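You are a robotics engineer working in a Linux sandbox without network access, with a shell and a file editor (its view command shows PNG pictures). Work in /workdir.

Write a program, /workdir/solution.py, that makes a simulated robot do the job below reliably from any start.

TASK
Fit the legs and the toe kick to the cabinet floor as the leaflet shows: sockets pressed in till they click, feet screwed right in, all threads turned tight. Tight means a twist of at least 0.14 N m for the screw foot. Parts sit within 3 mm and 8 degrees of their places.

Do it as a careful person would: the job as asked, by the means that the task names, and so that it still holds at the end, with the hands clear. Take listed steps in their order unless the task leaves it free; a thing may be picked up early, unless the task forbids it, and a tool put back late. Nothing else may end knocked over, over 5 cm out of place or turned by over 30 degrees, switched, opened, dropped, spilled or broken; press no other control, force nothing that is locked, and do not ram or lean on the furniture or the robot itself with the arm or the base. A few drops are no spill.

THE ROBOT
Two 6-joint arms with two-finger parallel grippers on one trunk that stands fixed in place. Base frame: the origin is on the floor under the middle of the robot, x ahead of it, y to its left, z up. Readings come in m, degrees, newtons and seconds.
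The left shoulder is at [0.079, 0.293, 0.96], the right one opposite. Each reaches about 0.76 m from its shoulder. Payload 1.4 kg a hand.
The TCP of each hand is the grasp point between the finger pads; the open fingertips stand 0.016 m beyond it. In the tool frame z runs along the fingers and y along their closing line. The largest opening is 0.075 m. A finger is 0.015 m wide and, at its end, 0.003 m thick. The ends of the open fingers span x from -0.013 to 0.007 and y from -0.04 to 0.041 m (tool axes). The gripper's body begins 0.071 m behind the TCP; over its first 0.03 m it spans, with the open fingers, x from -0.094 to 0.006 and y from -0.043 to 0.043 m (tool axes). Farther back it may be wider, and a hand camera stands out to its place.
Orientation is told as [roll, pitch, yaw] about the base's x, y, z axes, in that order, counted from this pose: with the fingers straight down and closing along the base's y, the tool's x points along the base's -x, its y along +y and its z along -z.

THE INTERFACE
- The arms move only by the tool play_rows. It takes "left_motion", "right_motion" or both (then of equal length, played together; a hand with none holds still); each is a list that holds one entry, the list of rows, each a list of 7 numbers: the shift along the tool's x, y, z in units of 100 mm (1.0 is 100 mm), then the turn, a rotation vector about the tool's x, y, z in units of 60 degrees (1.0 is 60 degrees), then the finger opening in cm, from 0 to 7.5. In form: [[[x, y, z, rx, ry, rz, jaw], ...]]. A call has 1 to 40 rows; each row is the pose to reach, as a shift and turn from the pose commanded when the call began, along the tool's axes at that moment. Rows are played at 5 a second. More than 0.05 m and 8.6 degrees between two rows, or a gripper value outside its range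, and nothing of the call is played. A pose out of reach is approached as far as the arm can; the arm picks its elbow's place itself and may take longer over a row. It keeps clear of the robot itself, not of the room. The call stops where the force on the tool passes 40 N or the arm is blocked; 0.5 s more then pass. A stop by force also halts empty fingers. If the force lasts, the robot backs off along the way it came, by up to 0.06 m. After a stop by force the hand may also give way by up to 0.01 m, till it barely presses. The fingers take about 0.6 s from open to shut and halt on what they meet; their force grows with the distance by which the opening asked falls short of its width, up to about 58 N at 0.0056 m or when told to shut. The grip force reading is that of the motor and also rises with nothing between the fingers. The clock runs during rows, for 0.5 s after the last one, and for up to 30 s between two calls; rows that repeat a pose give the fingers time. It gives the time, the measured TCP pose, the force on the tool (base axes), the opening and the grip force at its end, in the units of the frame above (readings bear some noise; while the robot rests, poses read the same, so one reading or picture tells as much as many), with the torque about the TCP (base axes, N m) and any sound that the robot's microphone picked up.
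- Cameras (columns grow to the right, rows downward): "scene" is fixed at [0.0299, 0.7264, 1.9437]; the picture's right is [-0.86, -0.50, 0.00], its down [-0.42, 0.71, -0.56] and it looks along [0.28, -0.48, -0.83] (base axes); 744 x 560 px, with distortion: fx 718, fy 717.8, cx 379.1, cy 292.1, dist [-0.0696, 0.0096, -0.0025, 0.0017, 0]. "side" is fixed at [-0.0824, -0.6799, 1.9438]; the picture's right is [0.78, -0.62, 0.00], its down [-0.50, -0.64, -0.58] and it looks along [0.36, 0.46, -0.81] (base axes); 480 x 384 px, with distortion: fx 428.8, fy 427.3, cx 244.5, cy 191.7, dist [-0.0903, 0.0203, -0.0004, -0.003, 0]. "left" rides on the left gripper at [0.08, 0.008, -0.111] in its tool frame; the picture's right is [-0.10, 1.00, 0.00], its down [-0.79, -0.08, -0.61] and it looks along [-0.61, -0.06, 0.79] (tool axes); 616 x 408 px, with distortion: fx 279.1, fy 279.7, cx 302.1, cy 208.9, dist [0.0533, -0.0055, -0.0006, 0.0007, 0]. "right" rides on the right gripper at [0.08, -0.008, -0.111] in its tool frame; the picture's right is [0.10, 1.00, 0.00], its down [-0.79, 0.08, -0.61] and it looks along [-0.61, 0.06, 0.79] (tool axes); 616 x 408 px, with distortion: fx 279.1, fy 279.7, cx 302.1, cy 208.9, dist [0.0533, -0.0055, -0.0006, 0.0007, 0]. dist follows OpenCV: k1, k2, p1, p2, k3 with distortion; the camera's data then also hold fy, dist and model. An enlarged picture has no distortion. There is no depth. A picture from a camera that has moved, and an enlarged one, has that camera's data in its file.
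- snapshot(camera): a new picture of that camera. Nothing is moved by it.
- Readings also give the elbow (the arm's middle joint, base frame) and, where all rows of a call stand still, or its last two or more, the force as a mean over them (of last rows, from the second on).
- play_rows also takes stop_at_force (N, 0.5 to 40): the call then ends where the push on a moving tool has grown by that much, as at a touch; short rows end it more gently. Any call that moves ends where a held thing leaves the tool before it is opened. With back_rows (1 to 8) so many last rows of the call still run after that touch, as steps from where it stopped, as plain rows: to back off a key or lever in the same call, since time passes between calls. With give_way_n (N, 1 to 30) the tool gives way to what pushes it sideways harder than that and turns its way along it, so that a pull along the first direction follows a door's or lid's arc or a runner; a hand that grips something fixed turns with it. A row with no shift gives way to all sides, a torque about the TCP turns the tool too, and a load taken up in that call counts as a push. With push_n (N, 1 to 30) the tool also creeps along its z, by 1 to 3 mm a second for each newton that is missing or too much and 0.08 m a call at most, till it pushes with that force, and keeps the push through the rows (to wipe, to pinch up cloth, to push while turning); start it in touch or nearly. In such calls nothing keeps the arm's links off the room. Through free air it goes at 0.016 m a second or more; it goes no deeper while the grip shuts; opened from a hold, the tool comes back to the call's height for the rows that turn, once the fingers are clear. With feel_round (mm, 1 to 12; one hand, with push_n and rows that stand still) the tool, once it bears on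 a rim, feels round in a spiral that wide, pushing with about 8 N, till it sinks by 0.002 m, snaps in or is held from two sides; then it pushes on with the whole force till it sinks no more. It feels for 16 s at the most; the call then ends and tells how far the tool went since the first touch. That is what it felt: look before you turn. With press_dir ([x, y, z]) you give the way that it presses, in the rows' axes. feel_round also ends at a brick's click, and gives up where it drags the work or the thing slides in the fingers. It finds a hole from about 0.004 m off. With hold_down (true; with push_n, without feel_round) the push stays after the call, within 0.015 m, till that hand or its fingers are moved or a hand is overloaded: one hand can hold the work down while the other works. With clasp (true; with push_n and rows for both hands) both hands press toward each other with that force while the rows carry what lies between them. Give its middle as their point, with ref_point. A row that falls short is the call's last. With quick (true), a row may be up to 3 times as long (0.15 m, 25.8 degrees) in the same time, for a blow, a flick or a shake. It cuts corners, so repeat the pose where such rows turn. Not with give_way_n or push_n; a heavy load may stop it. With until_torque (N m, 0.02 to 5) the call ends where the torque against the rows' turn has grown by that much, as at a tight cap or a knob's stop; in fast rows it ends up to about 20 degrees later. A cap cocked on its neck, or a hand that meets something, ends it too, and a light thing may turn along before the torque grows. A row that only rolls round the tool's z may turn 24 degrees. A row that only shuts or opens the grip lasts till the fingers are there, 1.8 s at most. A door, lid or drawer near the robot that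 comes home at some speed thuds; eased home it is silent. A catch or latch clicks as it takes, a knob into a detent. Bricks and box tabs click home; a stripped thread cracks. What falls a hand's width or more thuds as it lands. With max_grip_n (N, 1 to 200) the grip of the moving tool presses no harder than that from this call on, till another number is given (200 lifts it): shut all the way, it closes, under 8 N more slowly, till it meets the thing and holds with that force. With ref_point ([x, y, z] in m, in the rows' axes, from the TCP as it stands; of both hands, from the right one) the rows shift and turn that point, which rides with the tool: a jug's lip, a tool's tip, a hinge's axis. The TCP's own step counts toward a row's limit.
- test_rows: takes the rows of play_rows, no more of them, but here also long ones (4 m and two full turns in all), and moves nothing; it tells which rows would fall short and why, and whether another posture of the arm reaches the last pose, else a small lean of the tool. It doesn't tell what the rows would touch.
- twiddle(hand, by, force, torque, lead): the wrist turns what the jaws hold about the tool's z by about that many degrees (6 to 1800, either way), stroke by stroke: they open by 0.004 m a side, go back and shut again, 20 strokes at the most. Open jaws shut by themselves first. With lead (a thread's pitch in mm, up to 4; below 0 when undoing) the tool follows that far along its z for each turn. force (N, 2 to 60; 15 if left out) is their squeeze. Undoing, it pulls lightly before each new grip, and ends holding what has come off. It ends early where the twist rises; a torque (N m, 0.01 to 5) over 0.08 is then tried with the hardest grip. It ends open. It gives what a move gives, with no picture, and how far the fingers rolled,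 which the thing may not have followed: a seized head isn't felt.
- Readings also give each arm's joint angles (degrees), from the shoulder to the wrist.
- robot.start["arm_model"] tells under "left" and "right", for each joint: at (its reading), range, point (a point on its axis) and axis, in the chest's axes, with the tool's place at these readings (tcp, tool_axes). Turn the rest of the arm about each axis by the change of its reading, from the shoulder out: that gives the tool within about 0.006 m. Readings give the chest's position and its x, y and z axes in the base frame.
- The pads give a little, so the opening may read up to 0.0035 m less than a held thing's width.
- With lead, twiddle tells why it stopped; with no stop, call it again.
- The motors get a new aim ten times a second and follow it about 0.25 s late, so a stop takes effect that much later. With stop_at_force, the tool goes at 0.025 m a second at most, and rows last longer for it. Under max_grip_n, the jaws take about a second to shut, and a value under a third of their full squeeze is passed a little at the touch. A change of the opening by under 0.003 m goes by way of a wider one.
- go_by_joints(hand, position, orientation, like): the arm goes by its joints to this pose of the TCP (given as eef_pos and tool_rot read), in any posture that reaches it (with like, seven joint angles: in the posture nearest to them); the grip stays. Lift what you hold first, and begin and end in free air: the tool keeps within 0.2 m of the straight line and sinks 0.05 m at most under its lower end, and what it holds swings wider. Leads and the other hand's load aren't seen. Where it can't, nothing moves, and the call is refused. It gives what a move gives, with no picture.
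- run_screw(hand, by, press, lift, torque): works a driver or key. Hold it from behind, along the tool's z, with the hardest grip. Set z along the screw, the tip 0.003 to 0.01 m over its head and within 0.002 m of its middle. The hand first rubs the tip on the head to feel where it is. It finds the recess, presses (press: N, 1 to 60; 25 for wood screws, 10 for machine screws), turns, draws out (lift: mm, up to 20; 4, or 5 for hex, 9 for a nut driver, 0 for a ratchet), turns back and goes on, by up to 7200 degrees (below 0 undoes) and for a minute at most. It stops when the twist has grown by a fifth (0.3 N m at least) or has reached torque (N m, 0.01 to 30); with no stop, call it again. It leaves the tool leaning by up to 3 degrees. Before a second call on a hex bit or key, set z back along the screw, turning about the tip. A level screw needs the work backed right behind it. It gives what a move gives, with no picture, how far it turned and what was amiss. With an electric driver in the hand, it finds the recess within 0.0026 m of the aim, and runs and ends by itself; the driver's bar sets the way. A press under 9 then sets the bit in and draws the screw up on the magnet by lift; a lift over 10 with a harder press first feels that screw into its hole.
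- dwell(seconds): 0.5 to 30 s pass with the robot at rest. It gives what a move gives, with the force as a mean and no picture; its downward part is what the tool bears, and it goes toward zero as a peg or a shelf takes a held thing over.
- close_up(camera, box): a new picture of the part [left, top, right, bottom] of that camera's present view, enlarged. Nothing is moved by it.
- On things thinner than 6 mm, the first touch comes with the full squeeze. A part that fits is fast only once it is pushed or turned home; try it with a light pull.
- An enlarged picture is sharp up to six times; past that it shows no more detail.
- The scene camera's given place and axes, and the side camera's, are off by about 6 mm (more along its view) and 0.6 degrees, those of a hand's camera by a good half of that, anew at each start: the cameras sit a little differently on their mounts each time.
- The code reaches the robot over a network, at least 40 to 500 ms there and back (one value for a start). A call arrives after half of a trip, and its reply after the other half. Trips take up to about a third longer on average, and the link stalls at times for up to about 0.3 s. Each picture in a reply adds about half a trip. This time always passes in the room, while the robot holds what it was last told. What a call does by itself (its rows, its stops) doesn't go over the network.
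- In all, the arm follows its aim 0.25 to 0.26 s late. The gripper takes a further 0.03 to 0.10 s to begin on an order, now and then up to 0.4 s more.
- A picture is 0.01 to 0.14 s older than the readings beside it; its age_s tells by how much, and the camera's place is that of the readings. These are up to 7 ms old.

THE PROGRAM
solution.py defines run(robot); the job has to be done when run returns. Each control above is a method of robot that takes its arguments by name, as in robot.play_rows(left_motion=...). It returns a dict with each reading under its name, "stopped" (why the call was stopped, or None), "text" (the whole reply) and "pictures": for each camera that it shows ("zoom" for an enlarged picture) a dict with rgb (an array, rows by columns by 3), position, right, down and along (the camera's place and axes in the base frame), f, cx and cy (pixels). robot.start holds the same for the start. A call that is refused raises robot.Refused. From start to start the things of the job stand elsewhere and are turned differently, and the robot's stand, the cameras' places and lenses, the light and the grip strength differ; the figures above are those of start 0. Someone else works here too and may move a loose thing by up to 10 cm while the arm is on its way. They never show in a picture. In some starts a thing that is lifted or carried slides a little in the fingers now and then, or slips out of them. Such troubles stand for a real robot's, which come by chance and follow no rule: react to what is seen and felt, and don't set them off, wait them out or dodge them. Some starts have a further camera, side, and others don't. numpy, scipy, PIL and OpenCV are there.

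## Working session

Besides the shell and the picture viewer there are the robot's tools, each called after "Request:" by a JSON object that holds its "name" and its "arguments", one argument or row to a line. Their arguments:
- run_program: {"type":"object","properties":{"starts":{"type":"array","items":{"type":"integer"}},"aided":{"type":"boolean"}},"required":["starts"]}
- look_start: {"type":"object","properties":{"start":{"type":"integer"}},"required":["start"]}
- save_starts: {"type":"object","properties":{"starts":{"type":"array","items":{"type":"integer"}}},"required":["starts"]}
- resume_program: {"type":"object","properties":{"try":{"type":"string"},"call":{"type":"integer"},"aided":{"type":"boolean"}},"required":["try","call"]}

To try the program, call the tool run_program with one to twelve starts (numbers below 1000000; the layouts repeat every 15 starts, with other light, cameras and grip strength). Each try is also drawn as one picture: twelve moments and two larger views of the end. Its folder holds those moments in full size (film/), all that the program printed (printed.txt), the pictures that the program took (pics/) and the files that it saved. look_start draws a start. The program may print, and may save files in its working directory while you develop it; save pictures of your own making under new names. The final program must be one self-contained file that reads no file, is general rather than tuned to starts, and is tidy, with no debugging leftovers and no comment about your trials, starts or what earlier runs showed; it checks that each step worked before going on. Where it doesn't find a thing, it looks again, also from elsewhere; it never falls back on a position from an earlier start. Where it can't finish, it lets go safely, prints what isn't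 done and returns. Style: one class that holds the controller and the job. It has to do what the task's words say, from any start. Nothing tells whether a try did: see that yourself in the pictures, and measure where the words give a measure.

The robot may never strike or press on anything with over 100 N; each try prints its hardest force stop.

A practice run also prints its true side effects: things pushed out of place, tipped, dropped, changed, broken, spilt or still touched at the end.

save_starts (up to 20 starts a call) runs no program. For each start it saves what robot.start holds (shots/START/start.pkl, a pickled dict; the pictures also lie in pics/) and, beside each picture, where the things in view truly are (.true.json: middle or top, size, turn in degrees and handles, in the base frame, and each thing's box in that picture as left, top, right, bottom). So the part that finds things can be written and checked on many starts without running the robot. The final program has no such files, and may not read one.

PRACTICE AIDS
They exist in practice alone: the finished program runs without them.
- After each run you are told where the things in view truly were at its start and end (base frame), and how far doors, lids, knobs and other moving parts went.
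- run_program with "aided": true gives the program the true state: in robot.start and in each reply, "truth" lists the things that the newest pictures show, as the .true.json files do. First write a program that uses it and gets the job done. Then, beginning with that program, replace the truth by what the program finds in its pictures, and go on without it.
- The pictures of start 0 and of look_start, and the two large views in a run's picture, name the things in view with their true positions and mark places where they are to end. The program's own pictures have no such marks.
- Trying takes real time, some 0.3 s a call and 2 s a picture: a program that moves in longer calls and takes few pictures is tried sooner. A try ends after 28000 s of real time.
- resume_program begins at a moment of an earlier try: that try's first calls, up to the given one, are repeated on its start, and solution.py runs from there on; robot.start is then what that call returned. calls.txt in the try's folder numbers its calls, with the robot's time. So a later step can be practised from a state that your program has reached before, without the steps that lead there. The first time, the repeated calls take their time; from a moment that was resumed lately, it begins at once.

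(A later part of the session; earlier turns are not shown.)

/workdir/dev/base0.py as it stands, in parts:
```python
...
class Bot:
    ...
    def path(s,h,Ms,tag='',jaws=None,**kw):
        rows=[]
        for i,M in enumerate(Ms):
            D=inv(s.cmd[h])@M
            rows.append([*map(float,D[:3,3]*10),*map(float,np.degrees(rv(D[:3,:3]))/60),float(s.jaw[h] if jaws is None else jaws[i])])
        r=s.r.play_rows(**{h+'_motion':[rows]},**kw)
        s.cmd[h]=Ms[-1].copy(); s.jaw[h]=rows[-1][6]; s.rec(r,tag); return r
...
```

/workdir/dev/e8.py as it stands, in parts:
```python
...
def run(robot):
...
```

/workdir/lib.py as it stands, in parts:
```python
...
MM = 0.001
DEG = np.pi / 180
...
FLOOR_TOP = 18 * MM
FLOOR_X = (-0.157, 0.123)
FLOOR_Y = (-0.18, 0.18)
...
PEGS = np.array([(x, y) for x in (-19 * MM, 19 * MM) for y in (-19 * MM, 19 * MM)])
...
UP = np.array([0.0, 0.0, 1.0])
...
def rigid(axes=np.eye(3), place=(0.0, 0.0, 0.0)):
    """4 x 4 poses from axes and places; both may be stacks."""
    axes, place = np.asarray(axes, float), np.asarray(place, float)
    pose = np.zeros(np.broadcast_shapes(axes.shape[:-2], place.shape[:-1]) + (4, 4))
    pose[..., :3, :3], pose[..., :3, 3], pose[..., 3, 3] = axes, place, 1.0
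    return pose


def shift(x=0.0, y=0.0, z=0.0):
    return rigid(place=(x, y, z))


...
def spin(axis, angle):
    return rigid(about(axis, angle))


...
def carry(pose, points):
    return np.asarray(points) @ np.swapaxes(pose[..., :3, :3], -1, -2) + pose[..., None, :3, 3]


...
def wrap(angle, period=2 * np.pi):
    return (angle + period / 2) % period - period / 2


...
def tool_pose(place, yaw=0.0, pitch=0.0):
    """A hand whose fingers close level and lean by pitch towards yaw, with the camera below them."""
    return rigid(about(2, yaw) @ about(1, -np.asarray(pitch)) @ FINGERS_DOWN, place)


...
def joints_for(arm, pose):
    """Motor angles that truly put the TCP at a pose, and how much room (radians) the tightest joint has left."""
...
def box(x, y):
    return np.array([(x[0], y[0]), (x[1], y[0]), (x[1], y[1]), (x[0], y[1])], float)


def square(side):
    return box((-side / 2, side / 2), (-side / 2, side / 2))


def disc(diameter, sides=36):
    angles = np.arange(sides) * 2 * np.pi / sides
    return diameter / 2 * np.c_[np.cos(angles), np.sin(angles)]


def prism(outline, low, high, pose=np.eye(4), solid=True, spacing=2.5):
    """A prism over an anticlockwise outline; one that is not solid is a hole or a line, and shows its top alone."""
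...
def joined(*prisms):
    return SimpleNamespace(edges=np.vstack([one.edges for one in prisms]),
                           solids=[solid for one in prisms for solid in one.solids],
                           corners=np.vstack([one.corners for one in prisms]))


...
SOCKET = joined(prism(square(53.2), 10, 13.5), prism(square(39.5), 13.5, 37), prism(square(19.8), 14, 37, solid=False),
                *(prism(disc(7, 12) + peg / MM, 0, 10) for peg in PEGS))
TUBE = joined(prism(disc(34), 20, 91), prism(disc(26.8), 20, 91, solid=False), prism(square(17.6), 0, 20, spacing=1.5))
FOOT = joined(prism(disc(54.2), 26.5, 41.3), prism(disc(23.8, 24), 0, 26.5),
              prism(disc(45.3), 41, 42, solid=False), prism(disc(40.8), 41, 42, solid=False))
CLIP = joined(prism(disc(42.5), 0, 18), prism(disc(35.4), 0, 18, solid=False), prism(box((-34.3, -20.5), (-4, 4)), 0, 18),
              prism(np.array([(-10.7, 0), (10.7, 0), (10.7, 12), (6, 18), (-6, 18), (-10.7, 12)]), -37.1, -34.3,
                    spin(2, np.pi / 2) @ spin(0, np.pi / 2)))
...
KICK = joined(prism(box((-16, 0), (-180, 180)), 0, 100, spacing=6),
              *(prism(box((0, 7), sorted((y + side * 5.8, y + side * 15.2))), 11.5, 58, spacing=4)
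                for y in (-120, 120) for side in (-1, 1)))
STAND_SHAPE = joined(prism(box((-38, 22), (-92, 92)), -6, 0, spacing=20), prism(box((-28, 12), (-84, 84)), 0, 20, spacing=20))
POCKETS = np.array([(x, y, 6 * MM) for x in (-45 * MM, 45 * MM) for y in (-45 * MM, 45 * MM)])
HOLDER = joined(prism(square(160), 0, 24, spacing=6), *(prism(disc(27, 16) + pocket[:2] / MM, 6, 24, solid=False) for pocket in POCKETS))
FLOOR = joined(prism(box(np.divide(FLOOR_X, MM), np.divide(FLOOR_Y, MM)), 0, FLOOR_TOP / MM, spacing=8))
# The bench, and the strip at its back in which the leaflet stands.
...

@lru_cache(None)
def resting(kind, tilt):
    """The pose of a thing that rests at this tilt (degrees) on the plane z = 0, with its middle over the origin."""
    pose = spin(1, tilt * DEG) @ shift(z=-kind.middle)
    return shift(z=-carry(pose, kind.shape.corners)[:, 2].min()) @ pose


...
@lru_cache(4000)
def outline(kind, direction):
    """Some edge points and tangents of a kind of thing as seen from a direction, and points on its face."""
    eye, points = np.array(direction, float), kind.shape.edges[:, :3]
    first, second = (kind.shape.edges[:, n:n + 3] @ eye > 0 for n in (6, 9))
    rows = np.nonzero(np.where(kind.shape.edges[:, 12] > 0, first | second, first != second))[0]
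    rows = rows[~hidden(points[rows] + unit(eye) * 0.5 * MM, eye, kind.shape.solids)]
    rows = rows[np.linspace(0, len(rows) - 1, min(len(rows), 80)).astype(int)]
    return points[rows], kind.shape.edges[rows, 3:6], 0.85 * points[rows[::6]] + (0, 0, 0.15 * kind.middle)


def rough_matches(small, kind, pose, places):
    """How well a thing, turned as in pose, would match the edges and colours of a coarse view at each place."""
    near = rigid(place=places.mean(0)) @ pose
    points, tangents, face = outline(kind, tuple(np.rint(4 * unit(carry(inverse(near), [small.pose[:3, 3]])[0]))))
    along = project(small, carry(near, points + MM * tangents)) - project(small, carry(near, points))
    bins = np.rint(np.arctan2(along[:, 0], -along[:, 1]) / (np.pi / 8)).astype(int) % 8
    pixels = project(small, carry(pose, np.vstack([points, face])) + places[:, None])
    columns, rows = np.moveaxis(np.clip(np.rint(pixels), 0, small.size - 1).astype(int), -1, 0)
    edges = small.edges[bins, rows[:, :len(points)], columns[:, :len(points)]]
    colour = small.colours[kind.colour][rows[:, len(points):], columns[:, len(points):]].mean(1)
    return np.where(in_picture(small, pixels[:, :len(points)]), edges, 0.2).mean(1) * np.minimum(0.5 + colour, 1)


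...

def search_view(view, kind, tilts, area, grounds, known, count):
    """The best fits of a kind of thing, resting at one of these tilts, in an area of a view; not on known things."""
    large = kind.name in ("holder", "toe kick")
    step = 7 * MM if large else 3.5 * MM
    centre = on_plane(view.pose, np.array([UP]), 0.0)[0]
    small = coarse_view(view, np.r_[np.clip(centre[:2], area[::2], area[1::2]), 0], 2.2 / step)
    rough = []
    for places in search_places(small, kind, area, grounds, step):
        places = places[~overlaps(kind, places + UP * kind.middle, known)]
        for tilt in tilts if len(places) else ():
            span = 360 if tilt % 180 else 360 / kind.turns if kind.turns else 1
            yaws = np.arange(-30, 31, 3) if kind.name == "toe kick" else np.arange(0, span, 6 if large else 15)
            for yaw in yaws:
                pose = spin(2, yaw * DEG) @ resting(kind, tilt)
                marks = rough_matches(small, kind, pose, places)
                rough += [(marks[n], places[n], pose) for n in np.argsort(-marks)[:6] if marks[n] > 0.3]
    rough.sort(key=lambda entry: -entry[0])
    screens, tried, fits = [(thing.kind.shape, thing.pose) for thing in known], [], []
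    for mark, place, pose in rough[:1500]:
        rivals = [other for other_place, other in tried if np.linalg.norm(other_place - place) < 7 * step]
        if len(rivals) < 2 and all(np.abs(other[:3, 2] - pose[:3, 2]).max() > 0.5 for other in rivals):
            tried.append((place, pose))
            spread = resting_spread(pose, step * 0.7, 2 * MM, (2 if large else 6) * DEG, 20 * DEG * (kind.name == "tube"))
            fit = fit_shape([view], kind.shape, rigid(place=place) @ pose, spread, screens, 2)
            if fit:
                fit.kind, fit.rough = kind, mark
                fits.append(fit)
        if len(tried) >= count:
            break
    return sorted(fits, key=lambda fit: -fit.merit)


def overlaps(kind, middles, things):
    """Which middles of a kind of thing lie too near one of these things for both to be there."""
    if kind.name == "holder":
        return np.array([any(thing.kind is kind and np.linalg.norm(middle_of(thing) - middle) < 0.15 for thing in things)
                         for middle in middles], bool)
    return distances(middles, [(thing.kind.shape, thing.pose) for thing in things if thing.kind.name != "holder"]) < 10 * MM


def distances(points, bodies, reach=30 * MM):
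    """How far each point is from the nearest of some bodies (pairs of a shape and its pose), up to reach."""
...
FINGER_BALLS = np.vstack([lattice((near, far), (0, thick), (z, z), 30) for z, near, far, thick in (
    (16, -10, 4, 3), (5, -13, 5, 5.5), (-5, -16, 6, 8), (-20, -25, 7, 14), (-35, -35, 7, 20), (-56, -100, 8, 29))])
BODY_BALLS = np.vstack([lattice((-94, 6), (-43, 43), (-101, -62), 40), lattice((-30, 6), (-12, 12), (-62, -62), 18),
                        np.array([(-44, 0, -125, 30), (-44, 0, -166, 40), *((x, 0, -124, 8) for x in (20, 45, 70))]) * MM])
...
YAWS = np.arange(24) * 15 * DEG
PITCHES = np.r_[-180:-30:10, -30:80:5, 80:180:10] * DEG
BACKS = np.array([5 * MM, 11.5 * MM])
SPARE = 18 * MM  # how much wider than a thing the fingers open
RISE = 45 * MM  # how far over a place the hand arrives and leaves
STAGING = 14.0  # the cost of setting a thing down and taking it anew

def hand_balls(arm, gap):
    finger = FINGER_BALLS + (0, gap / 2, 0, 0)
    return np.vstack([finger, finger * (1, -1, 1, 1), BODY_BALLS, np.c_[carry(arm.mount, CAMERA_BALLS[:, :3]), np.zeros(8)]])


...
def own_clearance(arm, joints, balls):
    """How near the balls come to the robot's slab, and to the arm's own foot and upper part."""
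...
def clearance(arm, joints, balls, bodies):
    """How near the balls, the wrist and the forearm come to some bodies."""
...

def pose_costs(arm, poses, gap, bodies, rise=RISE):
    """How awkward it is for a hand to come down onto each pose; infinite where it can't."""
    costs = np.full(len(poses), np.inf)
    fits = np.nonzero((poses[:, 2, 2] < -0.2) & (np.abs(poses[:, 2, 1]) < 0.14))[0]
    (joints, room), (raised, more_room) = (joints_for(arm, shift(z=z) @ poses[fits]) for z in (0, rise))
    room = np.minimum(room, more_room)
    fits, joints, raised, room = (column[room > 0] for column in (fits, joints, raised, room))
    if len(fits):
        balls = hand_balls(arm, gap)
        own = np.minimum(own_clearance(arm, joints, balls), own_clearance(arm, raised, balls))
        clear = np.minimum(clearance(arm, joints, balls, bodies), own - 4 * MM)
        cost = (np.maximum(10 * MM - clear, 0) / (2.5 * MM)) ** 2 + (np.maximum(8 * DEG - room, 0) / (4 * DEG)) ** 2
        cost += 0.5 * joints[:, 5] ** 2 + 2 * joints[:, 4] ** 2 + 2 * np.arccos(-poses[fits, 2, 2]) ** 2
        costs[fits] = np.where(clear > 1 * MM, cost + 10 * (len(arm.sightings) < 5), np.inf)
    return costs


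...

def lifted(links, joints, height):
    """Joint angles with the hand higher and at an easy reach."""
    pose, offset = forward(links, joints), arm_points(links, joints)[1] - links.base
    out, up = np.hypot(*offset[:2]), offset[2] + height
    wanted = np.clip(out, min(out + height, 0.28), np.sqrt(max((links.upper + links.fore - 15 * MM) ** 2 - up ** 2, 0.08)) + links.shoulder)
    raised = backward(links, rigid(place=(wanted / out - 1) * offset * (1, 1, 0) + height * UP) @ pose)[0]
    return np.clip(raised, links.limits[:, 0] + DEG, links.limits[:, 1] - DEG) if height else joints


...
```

View /tmp/a.png

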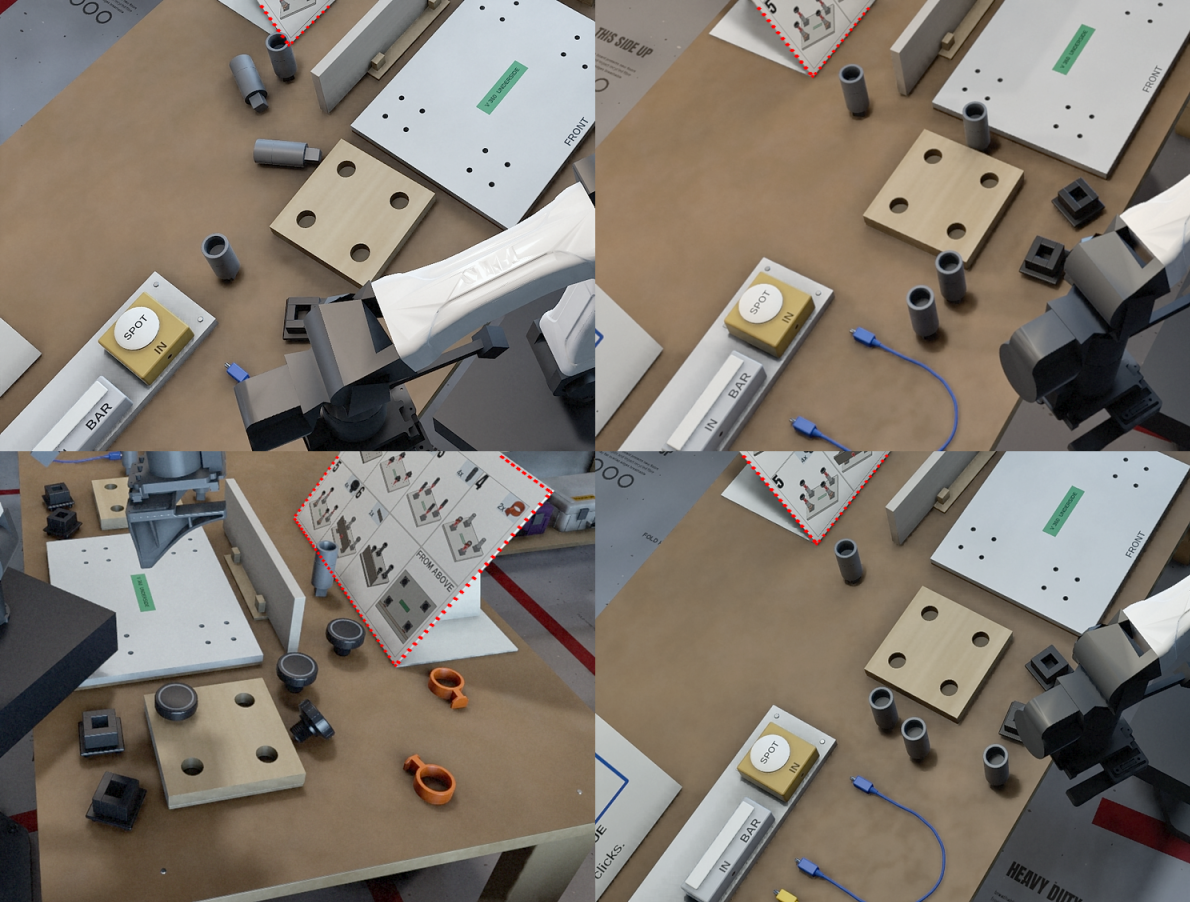

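```bash
cd /workdir
cut -c1-210 runs/012_start10/printed.txt | head -60; echo; cut -c1-200 runs/010_start10/printed.txt | head -90; tail -5 runs/010_start4/printed.txt | cut -c1-250
```

```text
shut t234.6 12 [-0.59 -1.94  0.57] j6lag 0.16 Tz -0.02 Fz 0.1 gap 0.0525 14.3
turned t237.9 20 [ 1.03  0.62 -1.99] j6lag 1.01 Tz 0.05 Fz 0.3 gap 0.0525 13.6
    [(0.87, 169.0)]
shut t244.8 31 [ 0.27 -0.85  0.04] j6lag 0.09 Tz 0.04 Fz 0.9 gap 0.0525 11.7
turned t248.2 40 [ 0.48  0.17 -2.68] j6lag 0.65 Tz 0.05 Fz 1.7 gap 0.0525 12.1
    [(0.867, -10.0)]
shut t254.9 51 [-0.39 -0.79 -2.77] j6lag -0.14 Tz 0.0 Fz -0.6 gap 0.0525 6.3
turned t258.2 59 [ 1.07 -0.37 -5.57] j6lag 0.50 Tz 0.02 Fz 0.5 gap 0.0525 6.2
    [(0.865, 171.0)]
shut t265.1 69 [ 0.1  -1.92 -5.25] j6lag 0.04 Tz 0.03 Fz 0.3 gap 0.0525 15.0
turned t268.5 76 [ 0.34  1.23 -7.52] j6lag 0.49 Tz 0.09 Fz -0.2 gap 0.0525 14.5
    [(0.862, -7.0)]
shut t275.2 87 [-0.11 -0.45 -6.46] j6lag 0.05 Tz -0.09 Fz -0.4 gap 0.0525 23.4
turned t278.5 93 [ 0.69  0.54 -9.19] j6lag 0.15 Tz 0.09 Fz 0.6 gap 0.0525 12.2
    [(0.86, 174.0)]
shut t285.4 103 [-1.37 -1.03 -7.76] j6lag -0.03 Tz -0.01 Fz -0.8 gap 0.0525 14.0
turned t288.8 111 [  1.75   0.39 -10.4 ] j6lag 1.36 Tz 0.14 Fz 0.4 gap 0.0525 14.5
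    [(0.858, -3.0)]
shut t295.5 119 [-0.27 -1.43 -8.57] j6lag 0.09 Tz -0.03 Fz 0.2 gap 0.0528 11.6
turned t298.9 129 [  0.4    0.46 -11.41] j6lag 2.42 Tz 0.26 Fz 1.2 gap 0.0528 7.9
    [(0.857, -16.0)]
hard t306.3 145 [ -1.53  -0.46 -10.93] j6lag -0.08 Tz -0.01 Fz 0.2 gap 0.0518 57.8
twist 2 turned 1.2 t307.4 148 [ -1.5   -0.38 -10.84] j6lag 0.81 Tz 0.12 Fz 1.5 gap 0.0518 58.0
twist 4 turned 2.0 t308.5 150 [ -1.62  -0.09 -10.9 ] j6lag 1.70 Tz 0.23 Fz 0.2 gap 0.0518 58.5
[(0.857, -16.0)]
twist 6 turned 3.0 t310.0 154 [ -1.56  -0.03 -10.9 ] j6lag 2.52 Tz 0.44 Fz 0.4 gap 0.0518 57.4
twist 8 turned 3.8 t311.1 156 [ -1.59   0.05 -10.79] j6lag 3.54 Tz 0.65 Fz 0.5 gap 0.0518 57.6
twist 10 turned 4.6 t312.2 159 [ -1.51   0.05 -10.9 ] j6lag 4.52 Tz 0.71 Fz -0.4 gap 0.0518 57.5
[(0.857, -18.0)]
twist 13 turned 5.7 t313.7 163 [ -1.4   -0.24 -11.06] j6lag 6.33 Tz 1.12 Fz 2.4 gap 0.0518 57.6
twist 16 turned 7.0 t314.8 166 [ -1.68  -0.06 -10.97] j6lag 7.72 Tz 1.34 Fz 1.0 gap 0.0518 57.8
twist 20 turned 12.2 t316.0 171 [ -2.48   0.74 -10.76] j6lag 6.71 Tz 1.04 Fz 0.9 gap 0.0518 57.7
twist 25 turned 16.8 t317.1 174 [ -2.67   2.95 -10.56] j6lag 6.72 Tz 1.2 Fz -0.4 gap 0.0518 58.0
twist 30 turned 21.4 t318.2 178 [ -3.66   4.45 -10.51] j6lag 6.97 Tz 1.17 Fz 1.5 gap 0.0518 57.5
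[(0.858, -34.0)]

left zeros [ 0.14  0.09  0.1  -1.8   1.85  0.51] sag [-0.    0.08 -0.01  0.11 -0.1   0.  ] play [-0.05 -0.    0.01 -0.02  0.   -0.01] stand [-0.13 -4.09 -0.05  0.72 -0.32  0.57] mount [-1.24  0.84 -1.
right zeros [ 0.09  0.29  0.33 -1.11  0.58 -0.12] sag [-0.    0.14 -0.08  0.26  0.01 -0.  ] play [-0.11 -0.01 -0.03 -0.05 -0.04  0.01] stand [ 6.88 -4.95  0.23 -0.45 -0.72  0.37] mount [ 1.66 -0.71 -5
setup done 54.0 83
  see socket [3.18 1.06 0.05 0.05 0.13 0.58] score 0.86 n 219
   at grasp t65.6 [-0.3  -0.16 -0.19  0.05  0.07 -0.05] F [-4.0, -1.5, 1.7] T [0.01, -0.04, 0.01] gap 0.0749 0.1
   shut t67.4 [ 0.47  0.22 -0.2  -0.11  0.06 -0.07] F [0.6, -0.5, 0.2] T [0.06, 0.04, 0.01] gap 0.0397 57.8
  see socket held [-0.37  0.29  0.32  0.35 -0.16 -0.02] score 0.84 n 177
  holes True [0.71 0.32 0.51 0.04 0.02 0.08]
  see socket over [ 0.03  0.   -0.24 -0.35  0.12  0.02] score 0.73 n 177
  tap [6. 0.] [6.87 0.74 3.84] [ 6.73  0.54 -1.01  0.02 -0.2   0.1 ] [0.3, -0.8, 6.9]
  tap [0. 0.] [ 0.66 -1.6   1.95] [ 1.01 -1.07 -2.48  0.29 -0.15 -0.09] [-1.1, -0.5, 5.6]
   press 3 t83.0 [-0.   -0.18  3.28  0.3  -0.06  0.06] F [-2.0, 0.8, 4.6] T [-0.09, 0.0, 0.0] gap 0.0397 57.7
   press 6 t84.2 [ 0.09 -0.25  2.63  0.31 -0.14  0.06] F [0.4, -0.2, 7.3] T [-0.04, -0.01, 0.0] gap 0.0397 58.0
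   press 9 t85.3 [ 0.13 -0.18  1.45  0.32 -0.23 -0.02] F [-1.4, -0.5, 8.4] T [0.04, -0.02, 0.0] gap 0.0397 58.2
   press 12 t86.4 [ 0.08 -0.44  0.86  0.25 -0.22 -0.02] F [-0.5, 0.0, 12.0] T [-0.02, -0.04, 0.03] gap 0.0397 58.1
   press 16 t87.6 [ 0.1  -0.52 -0.54  0.34 -0.32  0.04] F [-0.8, 0.5, 14.1] T [-0.05, 0.01, 0.01] gap 0.0397 58.2
   !! 88.7 None {'heard': 'snap'}
   press 20 t88.7 [ 0.31 -0.64 -3.64  0.25 -0.21  0.08] F [0.2, 1.2, 17.3] T [-0.25, 0.16, 0.06] gap 0.0397 58.0
   press 25 t89.8 [ 0.36 -0.73 -3.85  0.18 -0.2   0.05] F [-1.2, 0.6, 19.7] T [-0.14, 0.17, 0.04] gap 0.0397 57.6
   press 30 t91.0 [ 0.46 -0.82 -4.26  0.08 -0.19 -0.02] F [-0.2, 0.5, 25.6] T [-0.23, 0.26, 0.06] gap 0.0397 57.8
ger_force: 57.8
right_joint angles: [30.7, 24.2, 0.0, 124.9, 31.5, 88.8, 31.2]
right_elbow: [0.1698, -0.2348, 1.201]
right joints allow a turn about the tool's z of: [90.0, -160.0]
chest position: [-0.0004, 0.0002, 0.9602]
chest axes: [[1.0, 0.0, 0.0002], [0.0, 1.0, -0.0002], [-0.0002, 0.0002, 1.0]]
  see socket left [ 0.9   0.16 -0.76  0.22  0.36  0.09] score 0.83 n 219
  see tube [ 3.31  1.53 -0.19  0.43 -0.13  0.2 ] score 0.87 n 170
   at grasp t110.5 [ 1.67  0.46 -0.47  0.41 -0.17  0.15] F [-5.0, 2.3, 0.4] T [-0.06, -0.05, -0.04] gap 0.0749 0.0
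   shut t112.1 [ 4.03  0.3   0.88  0.32 -0.57  0.1 ] F [0.7, 0.4, 0.0] T [-0.02, 0.0, 0.04] gap 0.032 58.1
  see tube held [-4.38 -0.24  0.19 -0.28  0.38 -0.49] score 0.89 n 150
  holes False [0. 0. 0. 0. 0. 0.]
  see tube over [-0.14  0.18 -0.15  0.14  0.18  0.03] score 0.92 n 150
  tap [0. 6.] [-1.76  2.35  4.59] [-2.02  0.87 -0.51 -0.37  0.43  0.03] [-2.6, 3.6, 4.8]
  tap [0. 0.] [-1.53  0.18  1.39] [-2.59 -0.03  0.11 -0.36  0.23  0.04] [0.0, 0.6, 6.1]
  tap [0. 0.] [-1.17  0.64  1.17] [-0.07 -0.35 -8.49 -0.45 -0.07 -0.27] [0.7, -2.0, 1.6]
   press 1 t132.4 [ 0.95 -1.44  0.41 -0.53 -0.27 -0.21] F [-0.1, -0.5, 0.2] T [0.0, 0.04, 0.02] gap 0.032 58.3
   press 3 t133.5 [ 0.47 -0.98 -6.11 -0.35  0.04 -0.22] F [0.3, -0.2, 0.6] T [-0.05, -0.02, 0.01] gap 0.032 58.0
   press 3 t134.6 [ 0.35 -0.76 -0.51 -0.35  0.04 -0.23] F [0.3, -1.1, 4.4] T [-0.02, -0.06, -0.02] gap 0.032 58.3
   press 6 t135.8 [-0.11 -0.86 -1.01 -0.26  0.04 -0.17] F [0.8, -1.4, 7.4] T [0.01, 0.0, 0.0] gap 0.032 58.0
   press 9 t136.9 [-0.32 -1.56 -1.41 -0.26  0.14 -0.18] F [0.7, -0.4, 9.8] T [0.04, 0.0, -0.05] gap 0.032 58.0
   press 12 t138.0 [-0.73 -1.21 -1.75 -0.25  0.3  -0.18] F [0.0, 0.4, 11.4] T [-0.05, -0.03, -0.01] gap 0.032 58.5
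   press 16 t139.2 [-1.95 -1.19 -2.4  -0.18  0.24 -0.16] F [0.8, -1.9, 15.7] T [0.21, 0.01, -0.02] gap 0.032 58.3
   press 20 t140.3 [-3.59 -1.85 -3.17 -0.26  0.51 -0.19] F [0.5, -2.2, 19.1] T [0.15, 0.02, -0.01] gap 0.032 57.7
   press 25 t141.4 [-6.56 -3.04 -6.04 -0.54  0.99 -0.22] F [-0.5, 0.7, 22.7] T [0.2, -0.08, 0.01] gap 0.032 57.9
  see tube left [ 1.2  -1.47  0.12 -0.07  0.68  0.1 ] score 0.85 n 144
clip grasp yaw 50.007555973245935
  see clip [ 3.1   2.42  2.41 -0.01 -0.14  0.22] score 0.85 n 161
   at grasp t163.5 [-0.82 -2.2  -3.26 -0.14  0.2   0.05] F [-1.5, 0.7, 0.1] T [0.04, -0.02, -0.01] gap 0.0746 0.0
   shut t165.4 [ 1.09 -1.95 -1.54 -0.23 -0.29  0.04] F [-0.1, -0.5, 1.1] T [0.08, 0.01, 0.0] gap 0.0406 57.6
  see clip held [-0.35  0.02  1.63 -0.08 -0.59 -0.37] score 0.84 n 151
  holes True [ 0.5  -0.66 -0.29  0.    0.06  0.  ]
  see clip over [-0.06 -0.07  0.07  0.29  0.   -0.22] score 0.83 n 151
  tap [0. 6.] [1.29 5.24 4.07] [ 0.29  4.17 -0.82 -0.22 -0.08  0.06] [0.3, -0.9, 4.4]
  tap [0. 0.] [-2.32  0.52  2.23] [-3.77 -1.34 -8.09 -0.54  0.31  0.06] [0.3, 0.8, -0.3]
   press 2 t182.1 [-2.16 -0.56 -1.19 -0.53  0.32 -0.04] F [0.0, -0.4, 0.0] T [0.02, 0.02, -0.01] gap 0.0406 57.6
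   press 2 t183.2 [-1.92 -0.31 -1.5  -0.33  0.02 -0.05] F [0.0, -0.4, 0.5] T [-0.02, 0.03, 0.0] gap 0.0406 57.0
   press 2 t184.3 [-1.18 -0.51 -0.81 -0.34 -0.07 -0.01] F [-2.1, 0.3, 1.5] T [-0.04, 0.06, -0.08] gap 0.0406 57.8
   press 2 t185.5 [-1.11 -0.38  1.46 -0.44  0.14 -0.11] F [-1.1, 0.4, -0.1] T [0.0, 0.04, -0.01] gap 0.0406 58.4
   press 2 t186.6 [-1.35 -0.55  1.23 -0.36  0.04 -0.01] F [-0.5, 0.0, 2.3] T [-0.08, 0.04, 0.04] gap 0.0406 58.1
   press 2 t187.7 [-0.86 -0.51  1.13 -0.45  0.15 -0.11] F [-0.2, 0.0, 2.4] T [0.01, -0.06, -0.04] gap 0.0406 58.0
   press 5 t188.9 [-0.92 -0.57  0.92 -0.45  0.15 -0.03] F [-0.2, 0.7, 4.5] T [0.01, -0.08, -0.02] gap 0.0406 57.5
   press 8 t190.0 [-0.92 -0.7   0.63 -0.45  0.15 -0.05] F [0.7, 1.6, 9.6] T [0.01, -0.2, -0.01] gap 0.0406 58.4
  see clip left [-0.38  0.72  2.39 -0.01 -0.29 -0.15] score 0.84 n 122
  see foot [ 4.26  2.55 -1.44 -0.02  0.11  0.08] score 0.90 n 184
   at grasp t205.2 [ 0.92 -0.28  0.09  0.04 -0.14 -0.35] F [-1.0, 0.7, 1.0] T [-0.03, 0.0, 0.03] gap 0.0746 0.1
   shut t206.8 [ 0.43 -0.32 -0.71  0.04 -0.14 -0.33] F [-0.4, -0.2, 1.1] T [0.03, 0.02, 0.04] gap 0.0518 57.8
  see foot held [-0.51  0.46  1.69  0.87  0.43  0.26] score 0.90 n 173
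  holes True [-0.28  0.41  0.35  0.02  0.31 -0.03]
  see foot over [ 0.04 -0.    0.21 -0.08 -0.24 -0.01] score 0.88 n 172
  tap [0. 6.] [-1.14  5.14  4.11] [-0.12  5.46 -2.9   0.1  -0.18 -0.31] [-0.3, 0.6, 5.1]
  tap [0. 0.] [0.62 2.16 2.88] [-0.47  0.64 -4.95  0.09  0.15  0.28] [0.7, 1.1, 2.8]
   press 2 t224.0 [-0.58  0.3   3.26  0.   -0.05  0.19] F [2.9, 2.6, 4.9] T [-0.03, 0.1, 0.0] gap 0.0518 57.8
   press 4 t225.1 [-0.55  0.52  2.95  0.09 -0.05  0.29] F [1.2, 1.4, 6.3] T [-0.02, 0.07, -0.02] gap 0.0518 57.8
   press 2 t226.3 [-0.55  0.52  9.75  0.09 -0.05  0.29] F [1.7, 1.4, 10.0] T [-0.03, 0.02, -0.03] gap 0.0518 57.5
   press 4 t227.4 [-0.51  0.8   9.55  0.18 -0.05  0.29] F [1.7, 1.1, 12.3] T [-0.05, 0.09, 0.04] gap 0.0518 58.2
   front t72.4 [ -6.66 -13.65 -15.79  -2.66   1.7   -0.09] F [1.2, 0.5, -3.5] T [-0.05, -0.02, 0.0] gap 0.0158 56.2
front [([0.373, -0.1, 0.837], -90.0, 3)]
   no room -24.252060680984016
   no room -24.252060680984016
no (-0.01, 0.15, 0.09)
```

```bash
cd /workdir; mkdir -p old; cp -r src old/src1; cp dev/common.py old/common1.py
python3 - <<'EOF'
import re
p='src/d_parts.py'; s=open(p).read()
i=s.index('FLOOR = joined')
s=s[:i]+'''LEG_HOLES = joined(*(prism(disc(8, 12) + peg / MM, 17, 18, solid=False) for peg in PEGS))
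FLOOR = joined(prism(box(np.divide(FLOOR_X, MM), np.divide(FLOOR_Y, MM)), 0, FLOOR_TOP / MM, spacing=8))
LEAFLET = joined(prism(box((0, 3), (-210, 210)), 3, 300, spin(1, 30 * DEG), spacing=12))
LEAFLET_ROOM = joined(prism(np.array([(0, 0), (200, 0), (152, 263)]), -213, 213, spin(0, np.pi / 2), spacing=600))
# The bench, with the room that is left to the equipment beside the job.
BENCH = joined(prism(square(3000), -50, 0, spacing=3000), prism(box((80, 600), (500, 1000)), 0, 55, spacing=3000))


def make_kind(name, shape, count, colour, turns, tilts, middle, **lengths):
    """A kind of thing: how many there are, under how many turns it looks alike (0 if round), the tilts (degrees) at
    which it can rest and the height of its middle. The fingers take it at the height grip, where it has its width.
    It first meets its leg at the height entry, and goes down to seat."""
    return SimpleNamespace(name=name, shape=shape, count=count, colour=colour, turns=turns, tilts=tilts, middle=middle * MM,
                           large=np.ptp(shape.corners[:, 1]) > 0.1, **{key: value * MM for key, value in lengths.items()})


KINDS = {kind.name: kind for kind in (
    make_kind("floor", FLOOR, 1, None, 1, (0,), 9),
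    make_kind("holder", HOLDER, 2, None, 4, (0,), 12),
    make_kind("toe kick", KICK, 1, "grey", 1, (0,), 50, width=16, grip=83),
    make_kind("socket", SOCKET, 4, "grey", 4, (0, 106, 180), 22, width=39.5, grip=29, entry=18, seat=9),
    make_kind("tube", TUBE, 4, "grey", 4, (0, 90, 180), 55, width=34, grip=67, entry=46, seat=24.5),
    make_kind("clip", CLIP, 2, "orange", 1, (0,), 9, width=42.5, grip=14, entry=115.5, seat=46),
    make_kind("foot", FOOT, 4, "grey", 0, (0, 60, 90, 180), 32, width=54.2, grip=35, entry=115.5, seat=111))}
LEG_PARTS = ("socket", "tube", "clip", "foot")
THREAD_PITCH = 5 * MM
FOOT_HOME = 96 * MM
KICK_HOME = shift(-112.5 * MM, 0, FLOOR_TOP)
KICK_READY = shift(-134 * MM, 0, FLOOR_TOP)  # where the toe kick is stood before it is hung
'''
s=s.replace("prism(box((-38, 22), (-92, 92)), -6, 0, spacing=20), prism(box((-28, 12), (-84, 84)), 0, 20, spacing=20))",
 "prism(box((-38, 22), (-92, 92)), -6, 0, spacing=20),\n                     *(prism(box((-28, 12), (y - 14, y + 14)), 0, 20, spacing=20) for y in (-70, 70)))")
open(p,'w').write(s)

p='src/e_search.py'; s=open(p).read()
s=s.replace("@lru_cache(None)\ndef resting","def resting")
s=s.replace('''def outline(kind, direction):
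    """Some edge points and tangents of a kind of thing as seen from a direction, and points on its face."""
    eye, points = np.array(direction, float), kind.shape.edges[:, :3]''','''def outline(name, direction):
    """Some edge points and tangents of a kind of thing as seen from a direction, and points on its face."""
    kind = KINDS[name]
    eye, points = np.array(direction, float), kind.shape.edges[:, :3]''')
s=s.replace("outline(kind, tuple(","outline(kind.name, tuple(")
s=s.replace('''    large = kind.name in ("holder", "toe kick")
    step = 7 * MM if large''','''    step = 7 * MM if kind.large''')
s=s.replace('''np.arange(-30, 31, 3) if kind.name == "toe kick" else np.arange(0, span, 6 if large else 15)''','''np.arange(-30, 31, 3) if kind.large and kind.turns == 1 else np.arange(0, span, 6 if kind.large else 15)''')
s=s.replace("(2 if large else 6)","(2 if kind.large else 6)")
s=s.replace("if marks[n] > 0.3]","if marks[n] > 0.32]")
s=s.replace('''            if fit:
                fit.kind, fit.rough = kind, mark
                fits.append(fit)''','''            if fit and shows_enough(fit, kind):
                fit.kind, fit.rough = kind, mark
                fits.append(fit)''')
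s=s.replace('''def search_view(''','''def shows_enough(fit, kind):
    return fit.count > 0.17 * min(len(kind.shape.edges), 600)


def search_view(''')
s=s.replace("thing.kind.name != \"holder\"]) < 10 * MM","thing.kind.name != \"holder\"]) < 12 * MM")
open(p,'w').write(s)

p='src/f_plan.py'; s=open(p).read()
i=s.index('def pose_costs'); j=s.index('def lifted')
s=s[:i]+'''def pose_costs(arm, poses, gap, bodies, rise=RISE, askew=8 * DEG):
    """How awkward it is for a hand to come down onto each pose; infinite where it can't, or closes too far askew."""
    costs = np.full(len(poses), np.inf)
    fits = np.nonzero((poses[:, 2, 2] < -0.2) & (np.abs(poses[:, 2, 1]) < np.sin(askew)))[0]
    (joints, room), (raised, more_room) = (joints_for(arm, shift(z=z) @ poses[fits]) for z in (0, rise))
    room = np.minimum(room, more_room)
    fits, joints, raised, room = (column[room > 0] for column in (fits, joints, raised, room))
    if len(fits):
        balls = hand_balls(arm, gap)
        own = np.minimum(own_clearance(arm, joints, balls), own_clearance(arm, raised, balls))
        clear = np.minimum(clearance(arm, joints, balls, bodies), own - 4 * MM)
        cost = (np.maximum(10 * MM - clear, 0) / (2.5 * MM)) ** 2 + (np.maximum(8 * DEG - room, 0) / (4 * DEG)) ** 2
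        cost += 0.5 * joints[:, 5] ** 2 + 2 * joints[:, 4] ** 2 + 2 * np.arccos(-poses[fits, 2, 2]) ** 2
        costs[fits] = np.where(clear > 1 * MM, cost + 10 * (len(arm.sightings) < 5), np.inf)
    return costs


def grasp_poses(place, yaw, pitch, back):
    return tool_pose(place, yaw, pitch) @ rigid(place=-np.multiply.outer(back, UP))


def closes_freely(kind, poses, width):
    """Whether the hand, at these poses in a thing's axes, can close on it without meeting it anywhere else."""
    balls = np.vstack([(FINGER_BALLS + (0, (width + spare) / 2, 0, 0)) * (1, side, 1, 1)
                       for spare in (9 * MM, SPARE) for side in (1, -1)] + [BODY_BALLS])
    clear = distances(carry(poses, balls[:, :3]), [(kind.shape, np.eye(4))]) - balls[:, 3] * (balls[:, 3] < 10 * MM)
    return clear.min(-1, initial=1) > 3 * MM


@lru_cache(None)
def grasps(name):
    """The grasps of a kind of thing by yaw, pitch and depth, and what speaks against each."""
    kind = KINDS[name]
    yaw, pitch, back = np.meshgrid(YAWS, PITCHES, BACKS, indexing="ij")
    poses = grasp_poses(kind.grip * UP, yaw, pitch, back)
    square_on = np.abs(wrap(yaw, np.pi / 2)) < DEG if name == "socket" else True
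    liking = {"tube": 28 * DEG, "clip": 10 * DEG}.get(name, 0.0)
    costs = 3 * (back > BACKS[0]) + 1.5 * (pitch - liking) ** 2 + 6 * (name == "tube") * (np.abs(pitch) < 17 * DEG)
    return poses, np.where(closes_freely(kind, poses, kind.width) & square_on, costs, np.inf)


def grasp_table(arms, kind, pose, bodies, rise=RISE):
    """The costs of all grasps of a thing at a pose, by arm, yaw, pitch and depth."""
    poses, costs = grasps(kind.name)
    usable = np.isfinite(costs)
    table = np.full((len(arms), *costs.shape), np.inf, np.float32)
    for number, arm in enumerate(arms):
        table[number][usable] = pose_costs(arm, pose @ poses[usable], kind.width + SPARE, bodies, rise) + costs[usable] / 2
    return table


def stretched_grasp(arms, thing, bodies, random):
    """The best of many grasps by the very fingertips, or by a clip's tab, which reach farther than the others but
    only serve to bring a thing nearer."""
    kind, choices = thing.kind, []
    holds = [(kind.grip * UP, kind.width, np.pi)] + [((-35.7 * MM, 0, 11 * MM), 21.4 * MM, 12 * DEG)] * (kind.name == "clip")
    for (place, width, swing), arm in itertools.product(holds, arms):
        yaw, pitch, back, up = random.uniform((-swing, -np.pi, 5 * MM, -3 * MM), (swing, np.pi, 23 * MM, 2 * MM), (20000, 4)).T
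        yaw = yaw - 0.8 * wrap(yaw, np.pi / 2) * (kind.name == "socket")
        poses = grasp_poses(place + up[:, None] * UP, yaw, pitch, back)
        fits = np.nonzero((joints_for(arm, thing.pose @ poses)[1] > 0) & (np.abs((thing.pose @ poses)[:, 2, 1]) < 0.14))[0][:900]
        fits = fits[closes_freely(kind, poses[fits], width)]
        costs = pose_costs(arm, thing.pose @ poses[fits], width + SPARE, bodies) + (back[fits] / (7 * MM)) ** 2 + 3 * STAGING
        choices += [SimpleNamespace(cost=cost, arm=arm, pose=pose, width=width) for cost, pose in zip(costs, poses[fits])]
    return min(choices, key=lambda choice: choice.cost, default=SimpleNamespace(cost=np.inf))


def like_turns(kind):
    """Turns about its own axis that leave a thing as it is."""
    return spin(2, YAWS[::len(YAWS) // (kind.turns or len(YAWS))])


def folded(kind, table):
    """A table for a thing that may take any of its like turns; it is shorter by the yaws that are then the same."""
    return table.reshape(len(table), len(like_turns(kind)), -1, *table.shape[2:]).min(1)


def staging_costs(direct, tables):
    """Given the cost of going straight to a goal from each grasp, and the tables of some resting poses, the least cost
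    onward from each grasp, and from each of the resting poses."""
    held, resting_costs = direct, np.zeros(len(tables))
    for _ in range(3):
        resting_costs = (tables + held).min((1, 2, 3, 4)) + STAGING
        held = np.minimum(direct, (tables + resting_costs[:, None, None, None, None]).min(0))
    return held, resting_costs


'''+s[j:]
s=s.replace("RISE = 45 * MM  # how far over a place the hand arrives and leaves","RISE = 45 * MM  # how far over a place the hand arrives and leaves\nHOVER = 25 * MM  # how far over its leg a part is aimed")
open(p,'w').write(s)
EOF
cat src/d_parts.py | tail -50; python3 - <<'EOF'
import sys; sys.path.insert(0,'/workdir')
import subprocess; subprocess.run('cd /workdir; cat src/[a-y]_*.py > lib.py',shell=True)
from lib import *
for k in KINDS.values(): print(k.name,len(k.shape.edges),k.large)
EOF
```

```text
def finger_screens(tcp, gap):
    return [(FINGER, tcp @ shift(y=gap / 2)), (FINGER, tcp @ shift(y=-gap / 2) @ np.diag([1.0, -1.0, 1.0, 1.0]))]


# Each part's origin is the middle of its lowest face as it is fitted; the clip's tab points along -x.
SOCKET = joined(prism(square(53.2), 10, 13.5), prism(square(39.5), 13.5, 37), prism(square(19.8), 14, 37, solid=False),
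                *(prism(disc(7, 12) + peg / MM, 0, 10) for peg in PEGS))
TUBE = joined(prism(disc(34), 20, 91), prism(disc(26.8), 20, 91, solid=False), prism(square(17.6), 0, 20, spacing=1.5))
FOOT = joined(prism(disc(54.2), 26.5, 41.3), prism(disc(23.8, 24), 0, 26.5),
              prism(disc(45.3), 41, 42, solid=False), prism(disc(40.8), 41, 42, solid=False))
CLIP = joined(prism(disc(42.5), 0, 18), prism(disc(35.4), 0, 18, solid=False), prism(box((-34.3, -20.5), (-4, 4)), 0, 18),
              prism(np.array([(-10.7, 0), (10.7, 0), (10.7, 12), (6, 18), (-6, 18), (-10.7, 12)]), -37.1, -34.3,
                    spin(2, np.pi / 2) @ spin(0, np.pi / 2)))
# The toe kick's origin is the middle of its back's lower edge; its channels face +x.
KICK = joined(prism(box((-16, 0), (-180, 180)), 0, 100, spacing=6),
              *(prism(box((0, 7), sorted((y + side * 5.8, y + side * 15.2))), 11.5, 58, spacing=4)
                for y in (-120, 120) for side in (-1, 1)))
STAND_SHAPE = joined(prism(box((-38, 22), (-92, 92)), -6, 0, spacing=20),
                     *(prism(box((-28, 12), (y - 14, y + 14)), 0, 20, spacing=20) for y in (-70, 70)))
POCKETS = np.array([(x, y, 6 * MM) for x in (-45 * MM, 45 * MM) for y in (-45 * MM, 45 * MM)])
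HOLDER = joined(prism(square(160), 0, 24, spacing=6), *(prism(disc(27, 16) + pocket[:2] / MM, 6, 24, solid=False) for pocket in POCKETS))
LEG_HOLES = joined(*(prism(disc(8, 12) + peg / MM, 17, 18, solid=False) for peg in PEGS))
FLOOR = joined(prism(box(np.divide(FLOOR_X, MM), np.divide(FLOOR_Y, MM)), 0, FLOOR_TOP / MM, spacing=8))
LEAFLET = joined(prism(box((0, 3), (-210, 210)), 3, 300, spin(1, 30 * DEG), spacing=12))
LEAFLET_ROOM = joined(prism(np.array([(0, 0), (200, 0), (152, 263)]), -213, 213, spin(0, np.pi / 2), spacing=600))
# The bench, with the room that is left to the equipment beside the job.
BENCH = joined(prism(square(3000), -50, 0, spacing=3000), prism(box((80, 600), (500, 1000)), 0, 55, spacing=3000))


def make_kind(name, shape, count, colour, turns, tilts, middle, **lengths):
    """A kind of thing: how many there are, under how many turns it looks alike (0 if round), the tilts (degrees) at
    which it can rest and the height of its middle. The fingers take it at the height grip, where it has its width.
    It first meets its leg at the height entry, and goes down to seat."""
    return SimpleNamespace(name=name, shape=shape, count=count, colour=colour, turns=turns, tilts=tilts, middle=middle * MM,
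                           large=np.ptp(shape.corners[:, 1]) > 0.1, **{key: value * MM for key, value in lengths.items()})


KINDS = {kind.name: kind for kind in (
    make_kind("floor", FLOOR, 1, None, 1, (0,), 9),
    make_kind("holder", HOLDER, 2, None, 4, (0,), 12),
    make_kind("toe kick", KICK, 1, "grey", 1, (0,), 50, width=16, grip=83),
    make_kind("socket", SOCKET, 4, "grey", 4, (0, 106, 180), 22, width=39.5, grip=29, entry=18, seat=9),
    make_kind("tube", TUBE, 4, "grey", 4, (0, 90, 180), 55, width=34, grip=67, entry=46, seat=24.5),
    make_kind("clip", CLIP, 2, "orange", 1, (0,), 9, width=42.5, grip=14, entry=115.5, seat=46),
    make_kind("foot", FOOT, 4, "grey", 0, (0, 60, 90, 180), 32, width=54.2, grip=35, entry=115.5, seat=111))}
LEG_PARTS = ("socket", "tube", "clip", "foot")
THREAD_PITCH = 5 * MM
FOOT_HOME = 96 * MM
KICK_HOME = shift(-112.5 * MM, 0, FLOOR_TOP)
KICK_READY = shift(-134 * MM, 0, FLOOR_TOP)  # where the toe kick is stood before it is hung
floor 328 True
holder 352 True
toe kick 552 True
socket 656 False
tube 1264 False
clip 484 False
foot 720 False
```

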